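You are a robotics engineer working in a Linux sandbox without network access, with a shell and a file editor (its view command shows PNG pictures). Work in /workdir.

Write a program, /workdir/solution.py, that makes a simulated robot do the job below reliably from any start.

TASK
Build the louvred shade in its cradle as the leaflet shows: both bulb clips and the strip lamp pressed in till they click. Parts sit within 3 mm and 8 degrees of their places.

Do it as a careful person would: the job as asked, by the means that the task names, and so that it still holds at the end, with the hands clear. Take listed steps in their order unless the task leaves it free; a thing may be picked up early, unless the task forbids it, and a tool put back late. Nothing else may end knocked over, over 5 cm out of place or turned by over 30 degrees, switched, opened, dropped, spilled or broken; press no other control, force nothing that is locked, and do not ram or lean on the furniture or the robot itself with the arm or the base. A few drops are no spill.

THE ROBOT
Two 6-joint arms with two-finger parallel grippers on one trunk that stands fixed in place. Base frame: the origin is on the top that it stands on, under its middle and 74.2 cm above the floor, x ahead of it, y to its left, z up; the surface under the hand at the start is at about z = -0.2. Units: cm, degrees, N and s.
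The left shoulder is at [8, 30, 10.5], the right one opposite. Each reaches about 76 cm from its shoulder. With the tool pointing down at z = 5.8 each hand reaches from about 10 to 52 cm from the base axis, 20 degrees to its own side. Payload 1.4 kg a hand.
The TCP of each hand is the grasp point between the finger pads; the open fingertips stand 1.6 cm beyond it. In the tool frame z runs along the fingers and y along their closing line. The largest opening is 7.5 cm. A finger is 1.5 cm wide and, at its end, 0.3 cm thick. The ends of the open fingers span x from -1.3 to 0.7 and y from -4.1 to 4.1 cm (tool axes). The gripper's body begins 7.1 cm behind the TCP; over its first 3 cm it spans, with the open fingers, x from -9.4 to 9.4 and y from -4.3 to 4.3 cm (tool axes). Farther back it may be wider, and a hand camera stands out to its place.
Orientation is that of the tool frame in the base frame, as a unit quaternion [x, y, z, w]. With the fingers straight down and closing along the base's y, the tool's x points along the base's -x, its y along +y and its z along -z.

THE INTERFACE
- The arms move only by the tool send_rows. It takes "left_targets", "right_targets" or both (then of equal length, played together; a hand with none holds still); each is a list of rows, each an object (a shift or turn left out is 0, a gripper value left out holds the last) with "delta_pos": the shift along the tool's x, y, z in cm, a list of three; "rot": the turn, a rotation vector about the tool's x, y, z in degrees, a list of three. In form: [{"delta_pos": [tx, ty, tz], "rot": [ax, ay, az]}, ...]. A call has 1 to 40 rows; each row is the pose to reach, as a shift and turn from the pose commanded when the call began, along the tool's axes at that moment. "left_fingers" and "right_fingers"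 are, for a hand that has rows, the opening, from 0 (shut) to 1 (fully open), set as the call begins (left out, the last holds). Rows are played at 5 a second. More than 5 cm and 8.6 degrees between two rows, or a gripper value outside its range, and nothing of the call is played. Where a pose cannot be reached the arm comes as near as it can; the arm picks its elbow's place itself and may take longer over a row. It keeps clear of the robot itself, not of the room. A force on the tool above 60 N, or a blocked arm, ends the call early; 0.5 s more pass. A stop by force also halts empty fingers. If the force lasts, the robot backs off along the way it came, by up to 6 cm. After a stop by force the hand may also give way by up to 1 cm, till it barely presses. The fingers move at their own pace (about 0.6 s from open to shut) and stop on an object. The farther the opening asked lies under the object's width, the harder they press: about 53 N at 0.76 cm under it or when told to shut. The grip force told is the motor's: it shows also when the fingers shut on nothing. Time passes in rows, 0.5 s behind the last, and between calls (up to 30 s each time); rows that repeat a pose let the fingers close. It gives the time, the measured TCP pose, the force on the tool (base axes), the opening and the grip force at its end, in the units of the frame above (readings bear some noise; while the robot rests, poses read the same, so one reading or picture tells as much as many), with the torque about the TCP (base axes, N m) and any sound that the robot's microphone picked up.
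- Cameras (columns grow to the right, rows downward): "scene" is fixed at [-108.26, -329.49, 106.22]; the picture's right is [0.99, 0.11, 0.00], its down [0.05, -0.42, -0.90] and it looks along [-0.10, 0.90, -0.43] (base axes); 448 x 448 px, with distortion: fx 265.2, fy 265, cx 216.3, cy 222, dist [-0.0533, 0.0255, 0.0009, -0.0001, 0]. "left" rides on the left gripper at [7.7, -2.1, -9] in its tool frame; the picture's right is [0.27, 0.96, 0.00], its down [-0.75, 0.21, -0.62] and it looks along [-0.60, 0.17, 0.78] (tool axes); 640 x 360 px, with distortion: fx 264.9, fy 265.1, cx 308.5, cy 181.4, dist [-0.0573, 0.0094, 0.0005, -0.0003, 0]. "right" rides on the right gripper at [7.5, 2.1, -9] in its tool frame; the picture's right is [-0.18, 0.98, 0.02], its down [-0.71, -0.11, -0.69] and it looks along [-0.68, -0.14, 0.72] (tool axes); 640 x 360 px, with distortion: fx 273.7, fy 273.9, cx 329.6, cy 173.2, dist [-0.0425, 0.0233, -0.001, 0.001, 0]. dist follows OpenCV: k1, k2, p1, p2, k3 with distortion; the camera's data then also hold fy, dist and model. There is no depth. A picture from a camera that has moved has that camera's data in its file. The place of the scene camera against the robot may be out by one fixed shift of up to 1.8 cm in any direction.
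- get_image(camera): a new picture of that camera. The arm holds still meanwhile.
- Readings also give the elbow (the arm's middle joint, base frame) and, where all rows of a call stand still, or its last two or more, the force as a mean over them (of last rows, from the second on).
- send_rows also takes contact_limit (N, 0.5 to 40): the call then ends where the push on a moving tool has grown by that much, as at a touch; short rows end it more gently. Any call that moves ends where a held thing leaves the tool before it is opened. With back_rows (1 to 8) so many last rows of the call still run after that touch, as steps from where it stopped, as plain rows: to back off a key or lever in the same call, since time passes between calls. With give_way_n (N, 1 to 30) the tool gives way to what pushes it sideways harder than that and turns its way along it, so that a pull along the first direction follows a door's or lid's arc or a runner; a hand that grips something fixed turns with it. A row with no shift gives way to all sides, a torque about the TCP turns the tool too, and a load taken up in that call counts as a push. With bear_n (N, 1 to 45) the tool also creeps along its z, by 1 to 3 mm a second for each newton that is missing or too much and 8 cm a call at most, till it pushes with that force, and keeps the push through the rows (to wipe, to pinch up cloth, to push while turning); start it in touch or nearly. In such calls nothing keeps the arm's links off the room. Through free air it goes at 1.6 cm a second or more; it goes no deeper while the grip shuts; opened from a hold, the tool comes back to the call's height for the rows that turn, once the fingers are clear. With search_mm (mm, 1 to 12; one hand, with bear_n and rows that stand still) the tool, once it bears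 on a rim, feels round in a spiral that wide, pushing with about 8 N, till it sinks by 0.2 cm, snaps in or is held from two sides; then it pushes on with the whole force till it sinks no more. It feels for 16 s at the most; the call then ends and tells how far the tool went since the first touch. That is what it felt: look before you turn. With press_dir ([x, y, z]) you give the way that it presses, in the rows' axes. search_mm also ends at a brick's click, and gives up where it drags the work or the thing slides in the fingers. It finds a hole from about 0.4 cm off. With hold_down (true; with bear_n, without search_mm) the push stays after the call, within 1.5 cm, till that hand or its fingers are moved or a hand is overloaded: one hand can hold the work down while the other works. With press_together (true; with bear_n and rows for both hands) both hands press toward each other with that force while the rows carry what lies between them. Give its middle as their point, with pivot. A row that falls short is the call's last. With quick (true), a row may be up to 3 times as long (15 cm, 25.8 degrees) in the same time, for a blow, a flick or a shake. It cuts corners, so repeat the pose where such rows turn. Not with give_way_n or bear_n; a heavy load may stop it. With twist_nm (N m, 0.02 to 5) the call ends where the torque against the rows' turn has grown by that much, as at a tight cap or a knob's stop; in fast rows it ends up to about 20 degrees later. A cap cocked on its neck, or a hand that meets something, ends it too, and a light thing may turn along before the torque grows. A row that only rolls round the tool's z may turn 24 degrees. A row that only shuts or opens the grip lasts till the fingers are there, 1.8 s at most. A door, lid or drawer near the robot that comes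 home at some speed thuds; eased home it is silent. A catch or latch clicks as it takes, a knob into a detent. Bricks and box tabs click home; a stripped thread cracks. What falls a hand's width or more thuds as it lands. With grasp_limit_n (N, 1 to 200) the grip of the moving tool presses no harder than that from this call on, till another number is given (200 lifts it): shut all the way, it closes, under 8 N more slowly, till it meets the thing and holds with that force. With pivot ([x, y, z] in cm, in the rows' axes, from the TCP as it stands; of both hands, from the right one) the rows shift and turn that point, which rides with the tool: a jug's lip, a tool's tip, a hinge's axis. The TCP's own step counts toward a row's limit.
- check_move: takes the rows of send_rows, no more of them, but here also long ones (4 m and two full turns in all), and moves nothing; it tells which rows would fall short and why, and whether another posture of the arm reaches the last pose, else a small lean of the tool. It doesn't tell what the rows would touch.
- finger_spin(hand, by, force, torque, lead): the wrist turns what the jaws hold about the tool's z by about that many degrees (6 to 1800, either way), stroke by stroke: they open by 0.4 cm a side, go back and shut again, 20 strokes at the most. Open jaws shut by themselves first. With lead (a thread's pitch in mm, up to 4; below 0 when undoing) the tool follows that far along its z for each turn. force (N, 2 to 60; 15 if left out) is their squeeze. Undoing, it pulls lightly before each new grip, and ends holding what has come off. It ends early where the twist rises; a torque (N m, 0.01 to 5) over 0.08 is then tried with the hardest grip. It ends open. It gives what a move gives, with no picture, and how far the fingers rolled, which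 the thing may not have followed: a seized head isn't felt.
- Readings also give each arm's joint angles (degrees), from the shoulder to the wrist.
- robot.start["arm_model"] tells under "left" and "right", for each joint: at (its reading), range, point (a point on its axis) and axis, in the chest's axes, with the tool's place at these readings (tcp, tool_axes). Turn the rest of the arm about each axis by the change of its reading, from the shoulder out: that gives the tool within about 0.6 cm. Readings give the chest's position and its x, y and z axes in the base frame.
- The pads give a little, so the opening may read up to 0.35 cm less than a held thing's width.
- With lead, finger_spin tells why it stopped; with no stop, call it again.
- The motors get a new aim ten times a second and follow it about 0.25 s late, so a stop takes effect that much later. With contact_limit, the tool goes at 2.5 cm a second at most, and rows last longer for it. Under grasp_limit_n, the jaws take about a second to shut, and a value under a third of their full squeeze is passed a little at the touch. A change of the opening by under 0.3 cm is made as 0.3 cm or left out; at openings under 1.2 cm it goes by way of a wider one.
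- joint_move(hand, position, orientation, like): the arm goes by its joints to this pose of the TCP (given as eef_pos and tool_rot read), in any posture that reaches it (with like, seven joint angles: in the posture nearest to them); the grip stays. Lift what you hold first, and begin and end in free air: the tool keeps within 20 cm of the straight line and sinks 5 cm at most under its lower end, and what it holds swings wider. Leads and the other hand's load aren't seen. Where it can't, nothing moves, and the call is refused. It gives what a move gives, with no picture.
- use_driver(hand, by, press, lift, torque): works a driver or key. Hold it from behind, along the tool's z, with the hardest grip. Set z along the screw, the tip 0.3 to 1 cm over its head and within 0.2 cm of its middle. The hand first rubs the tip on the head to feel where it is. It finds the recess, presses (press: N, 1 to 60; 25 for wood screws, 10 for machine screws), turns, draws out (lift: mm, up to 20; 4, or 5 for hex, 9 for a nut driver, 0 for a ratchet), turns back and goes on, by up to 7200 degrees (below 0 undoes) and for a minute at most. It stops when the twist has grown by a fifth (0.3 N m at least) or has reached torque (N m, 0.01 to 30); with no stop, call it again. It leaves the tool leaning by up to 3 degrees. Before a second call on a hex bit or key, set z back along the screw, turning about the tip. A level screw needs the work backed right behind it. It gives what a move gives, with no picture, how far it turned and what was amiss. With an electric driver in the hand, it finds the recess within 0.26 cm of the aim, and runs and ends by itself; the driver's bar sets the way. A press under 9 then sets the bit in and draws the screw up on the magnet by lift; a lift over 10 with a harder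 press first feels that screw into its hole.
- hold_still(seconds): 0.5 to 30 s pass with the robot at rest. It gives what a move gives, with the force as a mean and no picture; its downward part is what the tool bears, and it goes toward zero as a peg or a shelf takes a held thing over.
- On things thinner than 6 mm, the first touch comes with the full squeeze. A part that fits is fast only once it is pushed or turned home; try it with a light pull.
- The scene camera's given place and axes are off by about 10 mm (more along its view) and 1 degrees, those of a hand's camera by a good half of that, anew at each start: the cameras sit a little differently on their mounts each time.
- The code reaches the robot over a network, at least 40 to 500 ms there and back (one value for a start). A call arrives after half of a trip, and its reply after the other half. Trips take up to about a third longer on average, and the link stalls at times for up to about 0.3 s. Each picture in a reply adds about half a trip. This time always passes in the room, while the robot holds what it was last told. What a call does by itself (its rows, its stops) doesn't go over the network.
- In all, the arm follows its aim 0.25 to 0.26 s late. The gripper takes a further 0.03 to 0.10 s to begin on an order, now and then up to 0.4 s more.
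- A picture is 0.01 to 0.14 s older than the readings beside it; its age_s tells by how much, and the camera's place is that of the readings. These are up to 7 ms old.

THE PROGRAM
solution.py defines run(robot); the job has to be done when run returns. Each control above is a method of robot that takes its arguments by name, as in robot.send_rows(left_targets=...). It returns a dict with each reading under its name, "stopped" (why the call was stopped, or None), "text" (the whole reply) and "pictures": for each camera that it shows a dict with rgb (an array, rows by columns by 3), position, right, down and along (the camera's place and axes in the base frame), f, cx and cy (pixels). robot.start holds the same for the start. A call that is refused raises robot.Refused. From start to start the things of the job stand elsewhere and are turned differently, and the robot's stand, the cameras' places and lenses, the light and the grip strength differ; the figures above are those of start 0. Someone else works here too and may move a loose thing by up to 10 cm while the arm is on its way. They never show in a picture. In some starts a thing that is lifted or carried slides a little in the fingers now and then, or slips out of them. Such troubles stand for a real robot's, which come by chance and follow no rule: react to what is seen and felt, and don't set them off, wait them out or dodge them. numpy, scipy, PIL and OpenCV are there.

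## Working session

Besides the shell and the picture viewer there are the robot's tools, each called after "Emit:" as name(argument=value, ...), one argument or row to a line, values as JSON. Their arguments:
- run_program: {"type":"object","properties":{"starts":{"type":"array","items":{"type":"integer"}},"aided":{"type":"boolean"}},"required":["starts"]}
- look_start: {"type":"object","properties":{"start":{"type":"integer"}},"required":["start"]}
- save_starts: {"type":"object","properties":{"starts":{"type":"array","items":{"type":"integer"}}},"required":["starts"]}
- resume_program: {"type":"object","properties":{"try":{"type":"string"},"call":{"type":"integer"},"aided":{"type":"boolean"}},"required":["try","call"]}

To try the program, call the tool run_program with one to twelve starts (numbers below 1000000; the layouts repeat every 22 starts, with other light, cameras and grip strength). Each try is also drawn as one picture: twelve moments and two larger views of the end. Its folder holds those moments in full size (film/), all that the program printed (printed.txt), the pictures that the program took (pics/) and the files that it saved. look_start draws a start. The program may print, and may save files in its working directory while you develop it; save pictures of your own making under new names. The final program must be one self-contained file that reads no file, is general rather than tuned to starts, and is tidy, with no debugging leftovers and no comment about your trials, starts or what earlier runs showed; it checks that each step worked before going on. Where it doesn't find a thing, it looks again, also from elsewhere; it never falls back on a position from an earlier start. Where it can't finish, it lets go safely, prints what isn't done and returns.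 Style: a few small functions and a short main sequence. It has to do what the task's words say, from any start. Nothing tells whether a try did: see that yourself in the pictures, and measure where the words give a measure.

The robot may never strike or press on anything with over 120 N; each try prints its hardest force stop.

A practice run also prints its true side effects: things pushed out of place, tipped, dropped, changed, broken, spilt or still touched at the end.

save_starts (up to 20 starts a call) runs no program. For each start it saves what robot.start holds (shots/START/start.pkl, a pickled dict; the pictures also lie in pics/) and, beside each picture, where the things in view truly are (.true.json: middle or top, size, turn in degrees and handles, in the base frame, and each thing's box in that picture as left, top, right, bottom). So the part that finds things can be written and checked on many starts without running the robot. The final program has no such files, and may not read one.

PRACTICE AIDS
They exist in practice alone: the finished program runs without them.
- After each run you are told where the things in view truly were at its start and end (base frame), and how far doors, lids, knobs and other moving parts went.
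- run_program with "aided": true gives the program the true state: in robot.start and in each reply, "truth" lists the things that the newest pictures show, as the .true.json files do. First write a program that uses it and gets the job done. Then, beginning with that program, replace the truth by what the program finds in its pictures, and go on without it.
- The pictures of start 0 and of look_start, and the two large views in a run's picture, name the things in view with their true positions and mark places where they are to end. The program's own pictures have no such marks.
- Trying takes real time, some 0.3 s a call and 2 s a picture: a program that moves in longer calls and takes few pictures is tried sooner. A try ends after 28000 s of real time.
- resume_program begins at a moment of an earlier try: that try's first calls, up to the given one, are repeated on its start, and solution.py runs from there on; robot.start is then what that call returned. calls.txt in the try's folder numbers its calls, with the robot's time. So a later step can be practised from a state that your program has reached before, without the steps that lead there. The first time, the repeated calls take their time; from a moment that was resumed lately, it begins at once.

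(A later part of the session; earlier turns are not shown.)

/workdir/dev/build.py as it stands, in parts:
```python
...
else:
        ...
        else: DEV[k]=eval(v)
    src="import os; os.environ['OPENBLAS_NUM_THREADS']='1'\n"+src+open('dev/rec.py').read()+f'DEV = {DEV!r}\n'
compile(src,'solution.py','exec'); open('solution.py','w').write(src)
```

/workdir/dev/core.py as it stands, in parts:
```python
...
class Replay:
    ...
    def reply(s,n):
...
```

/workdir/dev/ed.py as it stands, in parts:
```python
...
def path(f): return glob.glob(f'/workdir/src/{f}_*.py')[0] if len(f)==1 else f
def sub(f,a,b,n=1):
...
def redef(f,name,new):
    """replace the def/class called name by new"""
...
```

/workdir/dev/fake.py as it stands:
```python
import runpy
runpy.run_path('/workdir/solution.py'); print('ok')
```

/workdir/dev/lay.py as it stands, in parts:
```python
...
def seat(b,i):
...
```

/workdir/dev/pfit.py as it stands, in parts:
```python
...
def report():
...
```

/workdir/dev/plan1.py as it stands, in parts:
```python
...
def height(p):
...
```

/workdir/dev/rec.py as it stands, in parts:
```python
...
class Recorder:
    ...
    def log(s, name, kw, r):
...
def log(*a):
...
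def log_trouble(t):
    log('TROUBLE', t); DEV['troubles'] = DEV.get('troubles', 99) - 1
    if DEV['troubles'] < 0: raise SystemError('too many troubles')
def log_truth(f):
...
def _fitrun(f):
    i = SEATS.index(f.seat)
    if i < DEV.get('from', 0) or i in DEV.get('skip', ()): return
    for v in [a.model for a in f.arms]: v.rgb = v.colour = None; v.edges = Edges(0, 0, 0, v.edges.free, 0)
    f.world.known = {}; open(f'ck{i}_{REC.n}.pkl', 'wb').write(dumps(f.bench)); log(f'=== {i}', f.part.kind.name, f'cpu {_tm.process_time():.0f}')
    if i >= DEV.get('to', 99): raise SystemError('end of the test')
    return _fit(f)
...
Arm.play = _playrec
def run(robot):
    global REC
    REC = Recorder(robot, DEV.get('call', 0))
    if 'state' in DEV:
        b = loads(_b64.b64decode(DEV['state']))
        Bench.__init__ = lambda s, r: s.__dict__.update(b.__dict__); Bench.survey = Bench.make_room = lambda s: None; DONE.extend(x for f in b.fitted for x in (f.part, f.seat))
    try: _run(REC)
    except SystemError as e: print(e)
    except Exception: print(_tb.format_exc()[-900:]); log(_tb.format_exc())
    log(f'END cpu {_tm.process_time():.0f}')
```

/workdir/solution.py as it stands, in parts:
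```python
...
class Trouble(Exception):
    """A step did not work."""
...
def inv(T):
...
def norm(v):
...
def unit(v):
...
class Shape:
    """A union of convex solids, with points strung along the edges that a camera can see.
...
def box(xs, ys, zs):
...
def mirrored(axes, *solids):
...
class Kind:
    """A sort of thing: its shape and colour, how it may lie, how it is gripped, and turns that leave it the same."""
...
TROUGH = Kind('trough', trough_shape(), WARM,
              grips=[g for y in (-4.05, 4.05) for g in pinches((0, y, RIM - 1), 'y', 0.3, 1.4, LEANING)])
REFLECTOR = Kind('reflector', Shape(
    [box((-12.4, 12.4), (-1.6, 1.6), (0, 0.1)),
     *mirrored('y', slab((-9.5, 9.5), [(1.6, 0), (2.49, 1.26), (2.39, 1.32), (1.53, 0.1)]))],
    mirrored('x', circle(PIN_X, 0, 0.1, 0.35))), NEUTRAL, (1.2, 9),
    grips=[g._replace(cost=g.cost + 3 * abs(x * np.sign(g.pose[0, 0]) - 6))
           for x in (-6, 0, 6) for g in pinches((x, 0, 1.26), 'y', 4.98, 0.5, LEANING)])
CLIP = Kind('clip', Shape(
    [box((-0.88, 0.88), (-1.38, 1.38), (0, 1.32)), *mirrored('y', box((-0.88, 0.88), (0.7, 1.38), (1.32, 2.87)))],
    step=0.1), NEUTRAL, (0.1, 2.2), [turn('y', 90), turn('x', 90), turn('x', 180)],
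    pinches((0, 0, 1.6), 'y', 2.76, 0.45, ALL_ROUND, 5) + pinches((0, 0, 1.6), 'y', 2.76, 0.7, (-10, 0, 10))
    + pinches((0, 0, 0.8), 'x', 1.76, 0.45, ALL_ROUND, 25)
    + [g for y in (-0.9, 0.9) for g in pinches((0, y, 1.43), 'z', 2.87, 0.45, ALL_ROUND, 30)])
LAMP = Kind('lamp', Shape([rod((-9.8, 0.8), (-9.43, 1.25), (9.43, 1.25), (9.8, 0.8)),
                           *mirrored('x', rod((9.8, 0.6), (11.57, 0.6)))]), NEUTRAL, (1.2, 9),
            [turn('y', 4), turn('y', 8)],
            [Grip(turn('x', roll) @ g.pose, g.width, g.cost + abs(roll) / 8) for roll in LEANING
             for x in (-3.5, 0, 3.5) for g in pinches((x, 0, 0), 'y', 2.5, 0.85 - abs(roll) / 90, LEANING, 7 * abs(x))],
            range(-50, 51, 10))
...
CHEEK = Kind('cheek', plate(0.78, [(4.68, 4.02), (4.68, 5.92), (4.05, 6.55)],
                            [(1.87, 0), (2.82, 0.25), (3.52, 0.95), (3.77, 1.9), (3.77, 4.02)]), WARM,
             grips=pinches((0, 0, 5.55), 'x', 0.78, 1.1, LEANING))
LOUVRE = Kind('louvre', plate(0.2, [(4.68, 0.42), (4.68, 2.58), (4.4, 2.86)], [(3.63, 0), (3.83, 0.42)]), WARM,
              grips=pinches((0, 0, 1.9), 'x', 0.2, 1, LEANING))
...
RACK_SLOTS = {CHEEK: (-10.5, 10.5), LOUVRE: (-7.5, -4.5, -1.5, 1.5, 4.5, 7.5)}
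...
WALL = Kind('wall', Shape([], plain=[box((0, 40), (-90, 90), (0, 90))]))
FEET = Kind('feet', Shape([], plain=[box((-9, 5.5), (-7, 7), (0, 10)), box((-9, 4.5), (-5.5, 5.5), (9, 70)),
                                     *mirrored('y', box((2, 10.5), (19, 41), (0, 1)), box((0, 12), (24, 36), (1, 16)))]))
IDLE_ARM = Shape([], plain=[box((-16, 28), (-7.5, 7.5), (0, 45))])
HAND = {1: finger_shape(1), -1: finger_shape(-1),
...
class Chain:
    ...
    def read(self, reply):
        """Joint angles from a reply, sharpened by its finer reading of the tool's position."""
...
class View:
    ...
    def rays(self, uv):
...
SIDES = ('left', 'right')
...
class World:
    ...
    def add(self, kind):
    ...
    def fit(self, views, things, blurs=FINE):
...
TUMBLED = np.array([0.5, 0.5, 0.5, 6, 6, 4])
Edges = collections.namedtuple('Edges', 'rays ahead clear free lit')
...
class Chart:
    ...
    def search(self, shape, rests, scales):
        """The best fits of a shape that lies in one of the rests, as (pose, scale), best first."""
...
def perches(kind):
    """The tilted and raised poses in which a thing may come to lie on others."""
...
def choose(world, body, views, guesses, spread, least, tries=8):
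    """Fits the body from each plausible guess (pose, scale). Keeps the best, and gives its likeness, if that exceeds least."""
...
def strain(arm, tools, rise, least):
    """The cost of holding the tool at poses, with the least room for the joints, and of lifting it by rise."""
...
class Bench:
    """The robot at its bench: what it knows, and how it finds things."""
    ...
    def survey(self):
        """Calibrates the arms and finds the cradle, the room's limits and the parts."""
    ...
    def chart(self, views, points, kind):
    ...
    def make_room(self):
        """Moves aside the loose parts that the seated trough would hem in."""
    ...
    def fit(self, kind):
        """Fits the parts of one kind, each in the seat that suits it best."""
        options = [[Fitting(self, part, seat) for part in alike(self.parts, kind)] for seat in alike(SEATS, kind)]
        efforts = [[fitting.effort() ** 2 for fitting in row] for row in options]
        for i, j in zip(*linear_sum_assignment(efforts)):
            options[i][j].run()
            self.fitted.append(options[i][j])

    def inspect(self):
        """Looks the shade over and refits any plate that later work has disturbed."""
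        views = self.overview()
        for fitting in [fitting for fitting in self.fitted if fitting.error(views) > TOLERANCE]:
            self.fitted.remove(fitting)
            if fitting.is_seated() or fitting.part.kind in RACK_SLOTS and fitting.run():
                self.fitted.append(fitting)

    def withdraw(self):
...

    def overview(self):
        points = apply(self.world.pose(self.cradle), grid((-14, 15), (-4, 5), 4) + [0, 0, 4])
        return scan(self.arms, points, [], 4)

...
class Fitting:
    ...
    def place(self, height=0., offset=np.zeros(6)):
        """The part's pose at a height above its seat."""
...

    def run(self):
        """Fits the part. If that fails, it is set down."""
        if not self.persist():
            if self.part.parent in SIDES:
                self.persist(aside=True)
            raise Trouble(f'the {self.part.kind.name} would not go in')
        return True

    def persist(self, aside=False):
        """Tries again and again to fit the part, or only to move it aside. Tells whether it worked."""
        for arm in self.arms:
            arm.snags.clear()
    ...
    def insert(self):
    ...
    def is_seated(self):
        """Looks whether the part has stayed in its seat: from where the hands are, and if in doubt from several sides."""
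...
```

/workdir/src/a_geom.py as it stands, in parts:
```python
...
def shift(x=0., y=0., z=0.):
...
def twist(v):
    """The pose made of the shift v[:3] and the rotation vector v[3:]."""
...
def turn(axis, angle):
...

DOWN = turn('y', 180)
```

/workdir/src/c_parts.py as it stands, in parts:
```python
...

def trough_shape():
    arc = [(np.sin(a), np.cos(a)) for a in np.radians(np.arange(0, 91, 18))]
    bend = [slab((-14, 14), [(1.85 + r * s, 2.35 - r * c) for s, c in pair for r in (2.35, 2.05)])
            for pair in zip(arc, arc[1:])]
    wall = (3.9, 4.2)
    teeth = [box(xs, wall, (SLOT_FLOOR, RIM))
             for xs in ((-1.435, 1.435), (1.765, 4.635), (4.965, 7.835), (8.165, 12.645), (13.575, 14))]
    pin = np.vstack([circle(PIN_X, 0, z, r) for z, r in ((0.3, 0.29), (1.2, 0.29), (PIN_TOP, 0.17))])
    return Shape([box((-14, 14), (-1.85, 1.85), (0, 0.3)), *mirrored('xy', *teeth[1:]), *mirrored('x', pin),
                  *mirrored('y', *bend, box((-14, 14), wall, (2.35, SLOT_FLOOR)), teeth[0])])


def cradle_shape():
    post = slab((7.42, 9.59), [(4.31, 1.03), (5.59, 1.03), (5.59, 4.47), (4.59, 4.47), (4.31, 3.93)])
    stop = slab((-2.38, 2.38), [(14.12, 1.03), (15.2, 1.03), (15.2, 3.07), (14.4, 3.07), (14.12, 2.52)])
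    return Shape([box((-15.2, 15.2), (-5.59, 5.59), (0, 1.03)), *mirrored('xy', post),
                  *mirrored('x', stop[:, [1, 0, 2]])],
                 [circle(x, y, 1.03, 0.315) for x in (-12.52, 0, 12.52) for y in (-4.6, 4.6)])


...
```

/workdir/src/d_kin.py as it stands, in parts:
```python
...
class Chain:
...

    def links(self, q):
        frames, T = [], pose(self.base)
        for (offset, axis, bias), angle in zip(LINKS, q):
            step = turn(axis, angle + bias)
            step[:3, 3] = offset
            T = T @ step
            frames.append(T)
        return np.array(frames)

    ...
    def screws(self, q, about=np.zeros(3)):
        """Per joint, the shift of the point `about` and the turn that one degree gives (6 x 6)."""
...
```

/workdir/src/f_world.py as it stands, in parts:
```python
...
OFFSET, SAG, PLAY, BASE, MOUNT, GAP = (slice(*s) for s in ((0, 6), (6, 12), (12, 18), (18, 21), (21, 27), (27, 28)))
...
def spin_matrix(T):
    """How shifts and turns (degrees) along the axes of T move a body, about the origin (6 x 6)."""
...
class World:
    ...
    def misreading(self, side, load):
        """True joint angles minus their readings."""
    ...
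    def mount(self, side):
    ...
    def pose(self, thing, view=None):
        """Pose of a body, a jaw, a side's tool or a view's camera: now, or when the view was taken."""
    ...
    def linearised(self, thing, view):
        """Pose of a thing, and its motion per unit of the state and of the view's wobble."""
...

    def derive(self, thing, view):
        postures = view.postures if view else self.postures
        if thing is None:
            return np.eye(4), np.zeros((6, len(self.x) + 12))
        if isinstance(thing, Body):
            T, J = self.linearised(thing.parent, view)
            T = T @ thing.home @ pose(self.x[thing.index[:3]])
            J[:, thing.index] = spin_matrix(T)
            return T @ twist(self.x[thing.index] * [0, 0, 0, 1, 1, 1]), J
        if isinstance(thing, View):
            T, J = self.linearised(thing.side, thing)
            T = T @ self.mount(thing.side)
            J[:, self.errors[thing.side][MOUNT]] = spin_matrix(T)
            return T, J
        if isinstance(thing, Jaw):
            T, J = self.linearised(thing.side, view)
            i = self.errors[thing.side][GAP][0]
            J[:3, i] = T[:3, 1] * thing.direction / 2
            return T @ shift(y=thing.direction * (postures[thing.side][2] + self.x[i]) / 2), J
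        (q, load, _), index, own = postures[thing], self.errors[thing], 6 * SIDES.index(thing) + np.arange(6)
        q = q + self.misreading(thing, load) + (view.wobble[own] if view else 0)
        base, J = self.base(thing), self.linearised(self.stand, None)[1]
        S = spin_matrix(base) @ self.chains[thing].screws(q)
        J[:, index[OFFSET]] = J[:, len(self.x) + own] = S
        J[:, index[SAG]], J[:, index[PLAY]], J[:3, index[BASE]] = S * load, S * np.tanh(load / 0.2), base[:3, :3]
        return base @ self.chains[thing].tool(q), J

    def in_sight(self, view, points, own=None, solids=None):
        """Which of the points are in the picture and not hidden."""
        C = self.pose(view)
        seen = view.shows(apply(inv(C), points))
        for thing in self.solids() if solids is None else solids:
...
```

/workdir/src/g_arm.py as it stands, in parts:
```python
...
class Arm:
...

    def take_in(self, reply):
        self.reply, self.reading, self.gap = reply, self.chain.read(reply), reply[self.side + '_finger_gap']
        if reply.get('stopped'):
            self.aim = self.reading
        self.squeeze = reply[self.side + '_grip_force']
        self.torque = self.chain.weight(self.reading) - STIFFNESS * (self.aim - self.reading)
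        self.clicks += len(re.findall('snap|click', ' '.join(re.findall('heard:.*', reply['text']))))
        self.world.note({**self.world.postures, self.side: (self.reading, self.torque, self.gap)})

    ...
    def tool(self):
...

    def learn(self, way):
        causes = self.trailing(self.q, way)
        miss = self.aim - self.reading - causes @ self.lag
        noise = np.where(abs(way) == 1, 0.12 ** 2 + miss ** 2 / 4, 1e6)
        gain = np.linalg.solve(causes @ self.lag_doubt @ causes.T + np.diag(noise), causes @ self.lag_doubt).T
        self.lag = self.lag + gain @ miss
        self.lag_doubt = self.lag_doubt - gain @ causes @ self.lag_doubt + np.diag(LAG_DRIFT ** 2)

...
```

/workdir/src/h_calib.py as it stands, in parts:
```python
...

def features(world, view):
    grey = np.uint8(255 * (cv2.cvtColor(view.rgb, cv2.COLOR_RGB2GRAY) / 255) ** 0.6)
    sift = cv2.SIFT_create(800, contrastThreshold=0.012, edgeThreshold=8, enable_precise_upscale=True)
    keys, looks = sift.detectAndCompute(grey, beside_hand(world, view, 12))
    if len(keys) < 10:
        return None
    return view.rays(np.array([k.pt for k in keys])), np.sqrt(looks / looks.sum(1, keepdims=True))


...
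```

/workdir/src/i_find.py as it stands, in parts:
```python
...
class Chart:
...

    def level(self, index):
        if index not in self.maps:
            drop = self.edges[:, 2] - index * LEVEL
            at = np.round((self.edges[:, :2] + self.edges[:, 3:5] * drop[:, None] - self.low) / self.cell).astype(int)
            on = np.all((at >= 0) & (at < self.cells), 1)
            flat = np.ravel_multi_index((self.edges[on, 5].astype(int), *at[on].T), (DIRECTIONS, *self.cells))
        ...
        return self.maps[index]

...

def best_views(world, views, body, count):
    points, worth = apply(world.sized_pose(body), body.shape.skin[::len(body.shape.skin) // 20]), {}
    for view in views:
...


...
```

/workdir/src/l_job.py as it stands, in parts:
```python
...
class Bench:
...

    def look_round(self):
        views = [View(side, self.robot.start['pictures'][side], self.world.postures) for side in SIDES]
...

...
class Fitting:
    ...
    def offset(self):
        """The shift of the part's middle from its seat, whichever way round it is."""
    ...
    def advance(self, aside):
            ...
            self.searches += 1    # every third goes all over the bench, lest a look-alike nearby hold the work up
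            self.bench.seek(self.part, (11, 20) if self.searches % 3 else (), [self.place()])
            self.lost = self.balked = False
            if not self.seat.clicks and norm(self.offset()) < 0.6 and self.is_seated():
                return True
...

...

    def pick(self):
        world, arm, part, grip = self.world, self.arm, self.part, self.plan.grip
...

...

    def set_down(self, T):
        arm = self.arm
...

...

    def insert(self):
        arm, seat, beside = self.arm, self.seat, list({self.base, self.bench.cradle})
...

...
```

```bash
cd /workdir && cat > /tmp/e.py <<'E'
import sys; sys.path.insert(0,'dev')
from ed import *
sub('l','''else (), [self.place()])''','''else (), [] if aside else [self.place()])''')
sub('l','''if not self.seat.clicks and norm(self.offset())''','''if not (aside or self.seat.clicks) and norm(self.offset())''')
redef('l','run','''
    def run(self):
        """Fits the part. If that fails, it is set down."""
        try:
            if not self.persist():
                raise Trouble(f'the {self.part.kind.name} would not go in')
            self.bench.fitted.append(self)
        finally:
            if self.part.parent in SIDES:
                self.persist(aside=True)
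''')
sub('l','''            options[i][j].run()
            self.fitted.append(options[i][j])
''','''            options[i][j].run()
''')
sub('l','''            self.fitted.remove(fitting)
            if fitting.is_seated() or fitting.part.kind in RACK_SLOTS and fitting.run():
                self.fitted.append(fitting)
''','''            if not fitting.is_seated():
                self.fitted.remove(fitting)
                if fitting.part.kind in RACK_SLOTS:
                    fitting.run()
''')
E
python /tmp/e.py; python dev/build.py final; awk 'length>120{print FILENAME":"FNR": "length}' solution.py | wc -l; for f in src/*.py; do awk 'length>120 && !/^ *log/{print FILENAME":"FNR": "$0}' $f; done; python -m pyflakes solution.py 2>&1 | head; wc solution.py
```

```text
8
src/c_parts.py:99:                                      *mirrored('y', box((2, 10.5), (19, 41), (0, 1)), box((0, 12), (24, 36), (1, 16)))]))
src/i_find.py:24:         view.edges = Edges(view.rays(uv), view.rays(uv + unit(slope)[:, ::-1] * [1, -1]), clear, free, free * view.light)
src/i_find.py:172:     """Fits the body from each plausible guess (pose, scale). Keeps the best, and gives its likeness, if that exceeds least."""
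src/k_plan.py:50:         taking = [0] if held else strain(arm, T @ holds, 3, -5 if part.shape.radius < 8 else 0) + [g.cost for g in grips]
src/l_job.py:104:             found = choose(world, body, views, chart.search(body.shape, perches(body.kind), [world.scale]), TUMBLED, least)
src/l_job.py:290:         """Where the part may go, as (cost, pose): into its seat (stage 0), upright on the table (1), or any way up (2)."""
src/l_job.py:293:             return [(40 * abs(twin[2, 1]), self.place(self.seat.release) @ inv(self.twin) @ twin) for twin in kind.twins]
src/l_job.py:480:         """Looks whether the part has stayed in its seat: from where the hands are, and if in doubt from several sides."""
python3.13: No module named pyflakes
 1937 12166 97359 solution.py
```

```bash
cd /workdir && cat > /tmp/e.py <<'E'
import sys; sys.path.insert(0,'dev')
from ed import *
sub('c','''FEET = Kind('feet', Shape([], plain=[box((-9, 5.5), (-7, 7), (0, 10)), box((-9, 4.5), (-5.5, 5.5), (9, 70)),
                                     *mirrored('y', box((2, 10.5), (19, 41), (0, 1)), box((0, 12), (24, 36), (1, 16)))]))''',
'''FEET = Kind('feet', Shape([], plain=[
    box((-9, 5.5), (-7, 7), (0, 10)), box((-9, 4.5), (-5.5, 5.5), (9, 70)),
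    *mirrored('y', box((2, 10.5), (19, 41), (0, 1)), box((0, 12), (24, 36), (1, 16)))]))''')
sub('i','''        view.edges = Edges(view.rays(uv), view.rays(uv + unit(slope)[:, ::-1] * [1, -1]), clear, free, free * view.light)''',
'''        ahead = uv + unit(slope)[:, ::-1] * [1, -1]
        view.edges = Edges(view.rays(uv), view.rays(ahead), clear, free, free * view.light)''')
sub('i','''"""Fits the body from each plausible guess (pose, scale). Keeps the best, and gives its likeness, if that exceeds least."""''',
'''"""Fits the body from each plausible guess (pose, scale). Keeps the best and gives its likeness, if over least."""''')
sub('k','''        taking = [0] if held else strain(arm, T @ holds, 3, -5 if part.shape.radius < 8 else 0) + [g.cost for g in grips]''',
'''        taking = [0] if held else strain(arm, T @ holds, 3, -5 * (part.shape.radius < 8)) + [g.cost for g in grips]''')
sub('l','''            found = choose(world, body, views, chart.search(body.shape, perches(body.kind), [world.scale]), TUMBLED, least)''',
'''            guesses = chart.search(body.shape, perches(body.kind), [world.scale])
            found = choose(world, body, views, guesses, TUMBLED, least)''')
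sub('l','''"""Where the part may go, as (cost, pose): into its seat (stage 0), upright on the table (1), or any way up (2)."""''',
'''"""Where the part may go, as (cost, pose): its seat (stage 0), upright on the table (1) or any way up (2)."""''')
sub('l','''            return [(40 * abs(twin[2, 1]), self.place(self.seat.release) @ inv(self.twin) @ twin) for twin in kind.twins]''',
'''            home = self.place(self.seat.release) @ inv(self.twin)
            return [(40 * abs(twin[2, 1]), home @ twin) for twin in kind.twins]''')
sub('l','''"""Looks whether the part has stayed in its seat: from where the hands are, and if in doubt from several sides."""''',
'''"""Looks whether the part is in its seat: from where the hands are, and if in doubt from several sides."""''')
sub('l','''    def overview(self):''','''    def report(self):
        done = [fitting.part for fitting in self.fitted]
        left = [part.kind.name for part in self.parts if part not in done]
        print('Not fitted: ' + ', '.join(left) if left else 'The shade is built.')

    def overview(self):''')
open('src/m_main.py','w').write('''def run(robot):
    bench = Bench(robot)
    try:
        bench.survey()
        bench.make_room()
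        for kind in (TROUGH, REFLECTOR, CLIP, LAMP, CHEEK, LOUVRE):
            bench.fit(kind)
        bench.inspect()
    except Exception as trouble:    # whatever it is, the hands still have to get clear
        print(f'Stopped, because {trouble}.')
        log(_tb.format_exc())
    bench.withdraw()
    bench.report()
''')
sub('dev/rec.py',"raise SystemError('too many troubles')","raise SystemExit('too many troubles')")
sub('dev/rec.py',"raise SystemError('end of the test')","raise SystemExit('end of the test')")
sub('dev/rec.py',"except SystemError as e","except SystemExit as e")
E
python /tmp/e.py; python dev/build.py final; awk 'length>120' solution.py; python dev/fake.py; python - <<'E'
import ast,re,collections
s=open('/workdir/solution.py').read(); t=ast.parse(s)
words=collections.Counter(re.findall(r'\w+',s))
names=set()
for n in ast.walk(t):
    if isinstance(n,(ast.FunctionDef,ast.ClassDef)): names.add(n.name)
    if isinstance(n,ast.Name) and isinstance(n.ctx,ast.Store): names.add(n.id)
    if isinstance(n,ast.Attribute) and isinstance(n.ctx,ast.Store): names.add(n.attr)
    if isinstance(n,ast.arg): names.add(n.arg)
print('used once:',[n for n in names if words[n]<2])
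for n in ast.walk(t):
    if isinstance(n,ast.FunctionDef):
        st={x.id for x in ast.walk(n) if isinstance(x,ast.Name) and isinstance(x.ctx,ast.Store)}|{a.arg for a in n.args.args}
        ld={x.id for x in ast.walk(n) if isinstance(x,ast.Name) and isinstance(x.ctx,ast.Load)}
        if st-ld-{'_','self'}: print(n.name,st-ld)
print(sorted([(n.end_lineno-n.lineno+1,n.name) for n in ast.walk(t) if isinstance(n,ast.FunctionDef)])[-12:])
print([n.name for n in ast.walk(t) if isinstance(n,ast.FunctionDef) and not ast.get_docstring(n) and n.end_lineno-n.lineno>5 and n.name!='__init__'])
E
```

```text
ok
used once: ['DOWN']
[(19, 'advance'), (19, 'search'), (20, 'route'), (21, 'survey'), (22, 'track'), (24, '__init__'), (24, 'adjust'), (24, 'play'), (25, 'pick'), (25, 'scan'), (26, 'derive'), (33, 'best_plan')]
['trough_shape', 'features', 'best_views', 'run', 'links', 'add', 'derive', 'equations', 'equations', 'take_in', 'learn', 'level', 'look_round', 'pick', 'set_down', 'insert']
```

```bash
cd /workdir && cat > /tmp/e.py <<'E'
import sys; sys.path.insert(0,'dev')
from ed import *
sub('a',"DOWN = turn('y', 180)\n\n\n","")
def doc(f,head,text):
    ind=' '*(len(head)-len(head.lstrip())+4); sub(f,head+'\n',head+'\n'+ind+'"""'+text+'"""\n')
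doc('c','def trough_shape():','A floor with two pins, two bends, and two walls whose rims are slotted for the plates.')
doc('c','def cradle_shape():','A board with four posts and two end stops.')
doc('h','def features(world, view):','Rays to the distinctive spots of a picture, and how each looks; or None.')
doc('i','def best_views(world, views, body, count):','The views that show most of the body, near by and well lit.')
doc('d','    def links(self, q):','The pose of each link.')
doc('g','    def take_in(self, reply):','Notes the readings and sounds of a reply.')
doc('g','    def learn(self, way):','Improves the causes of the lag from where the joints have come to rest.')
doc('i','    def level(self, index):','For each direction, a map of the lines that run that way at one height.')
doc('l','    def look_round(self):','Takes pictures with each hand in postures that exercise all its joints.')
doc('l','    def pick(self):','Looks at the part once more, grips it as planned and lifts it.')
doc('l','    def set_down(self, T):','Puts the part on the table in the pose T.')
doc('l','    def insert(self):','Brings the part over its seat and tries it there, and a little beside, until it goes home.')
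redef('f','derive','''
    def derive(self, thing, view):
        if thing is None:
            return np.eye(4), np.zeros((6, len(self.x) + 12))
        if thing in SIDES:
            return self.derive_tool(thing, view)
        if isinstance(thing, Body):
            T, J = self.linearised(thing.parent, view)
            T = T @ thing.home @ pose(self.x[thing.index[:3]])
            J[:, thing.index] = spin_matrix(T)
            return T @ twist(self.x[thing.index] * [0, 0, 0, 1, 1, 1]), J
        if isinstance(thing, View):
            T, J = self.linearised(thing.side, thing)
            T = T @ self.mount(thing.side)
            J[:, self.errors[thing.side][MOUNT]] = spin_matrix(T)
            return T, J
        T, J = self.linearised(thing.side, view)
        i = self.errors[thing.side][GAP][0]
        J[:3, i] = T[:3, 1] * thing.direction / 2
        return T @ shift(y=thing.direction * ((view or self).postures[thing.side][2] + self.x[i]) / 2), J

    def derive_tool(self, side, view):
        q, load, _ = (view or self).postures[side]
        index, own = self.errors[side], 6 * SIDES.index(side) + np.arange(6)
        q = q + self.misreading(side, load) + (view.wobble[own] if view else 0)
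        base, J = self.base(side), self.linearised(self.stand, None)[1]
        S = spin_matrix(base) @ self.chains[side].screws(q)
        J[:, index[OFFSET]] = J[:, len(self.x) + own] = S
        J[:, index[SAG]], J[:, index[PLAY]], J[:3, index[BASE]] = S * load, S * np.tanh(load / 0.2), base[:3, :3]
        return base @ self.chains[side].tool(q), J
''')
E
python /tmp/e.py; python dev/build.py dev; python dev/fake.py; rm -rf bak/src_027; cp -r src bak/src_027; df -h /workdir | tail -1; du -sh runs
```

```text
ok
/dev/vda        252G  5.7G   76G   7% /
4.2G	runs
```

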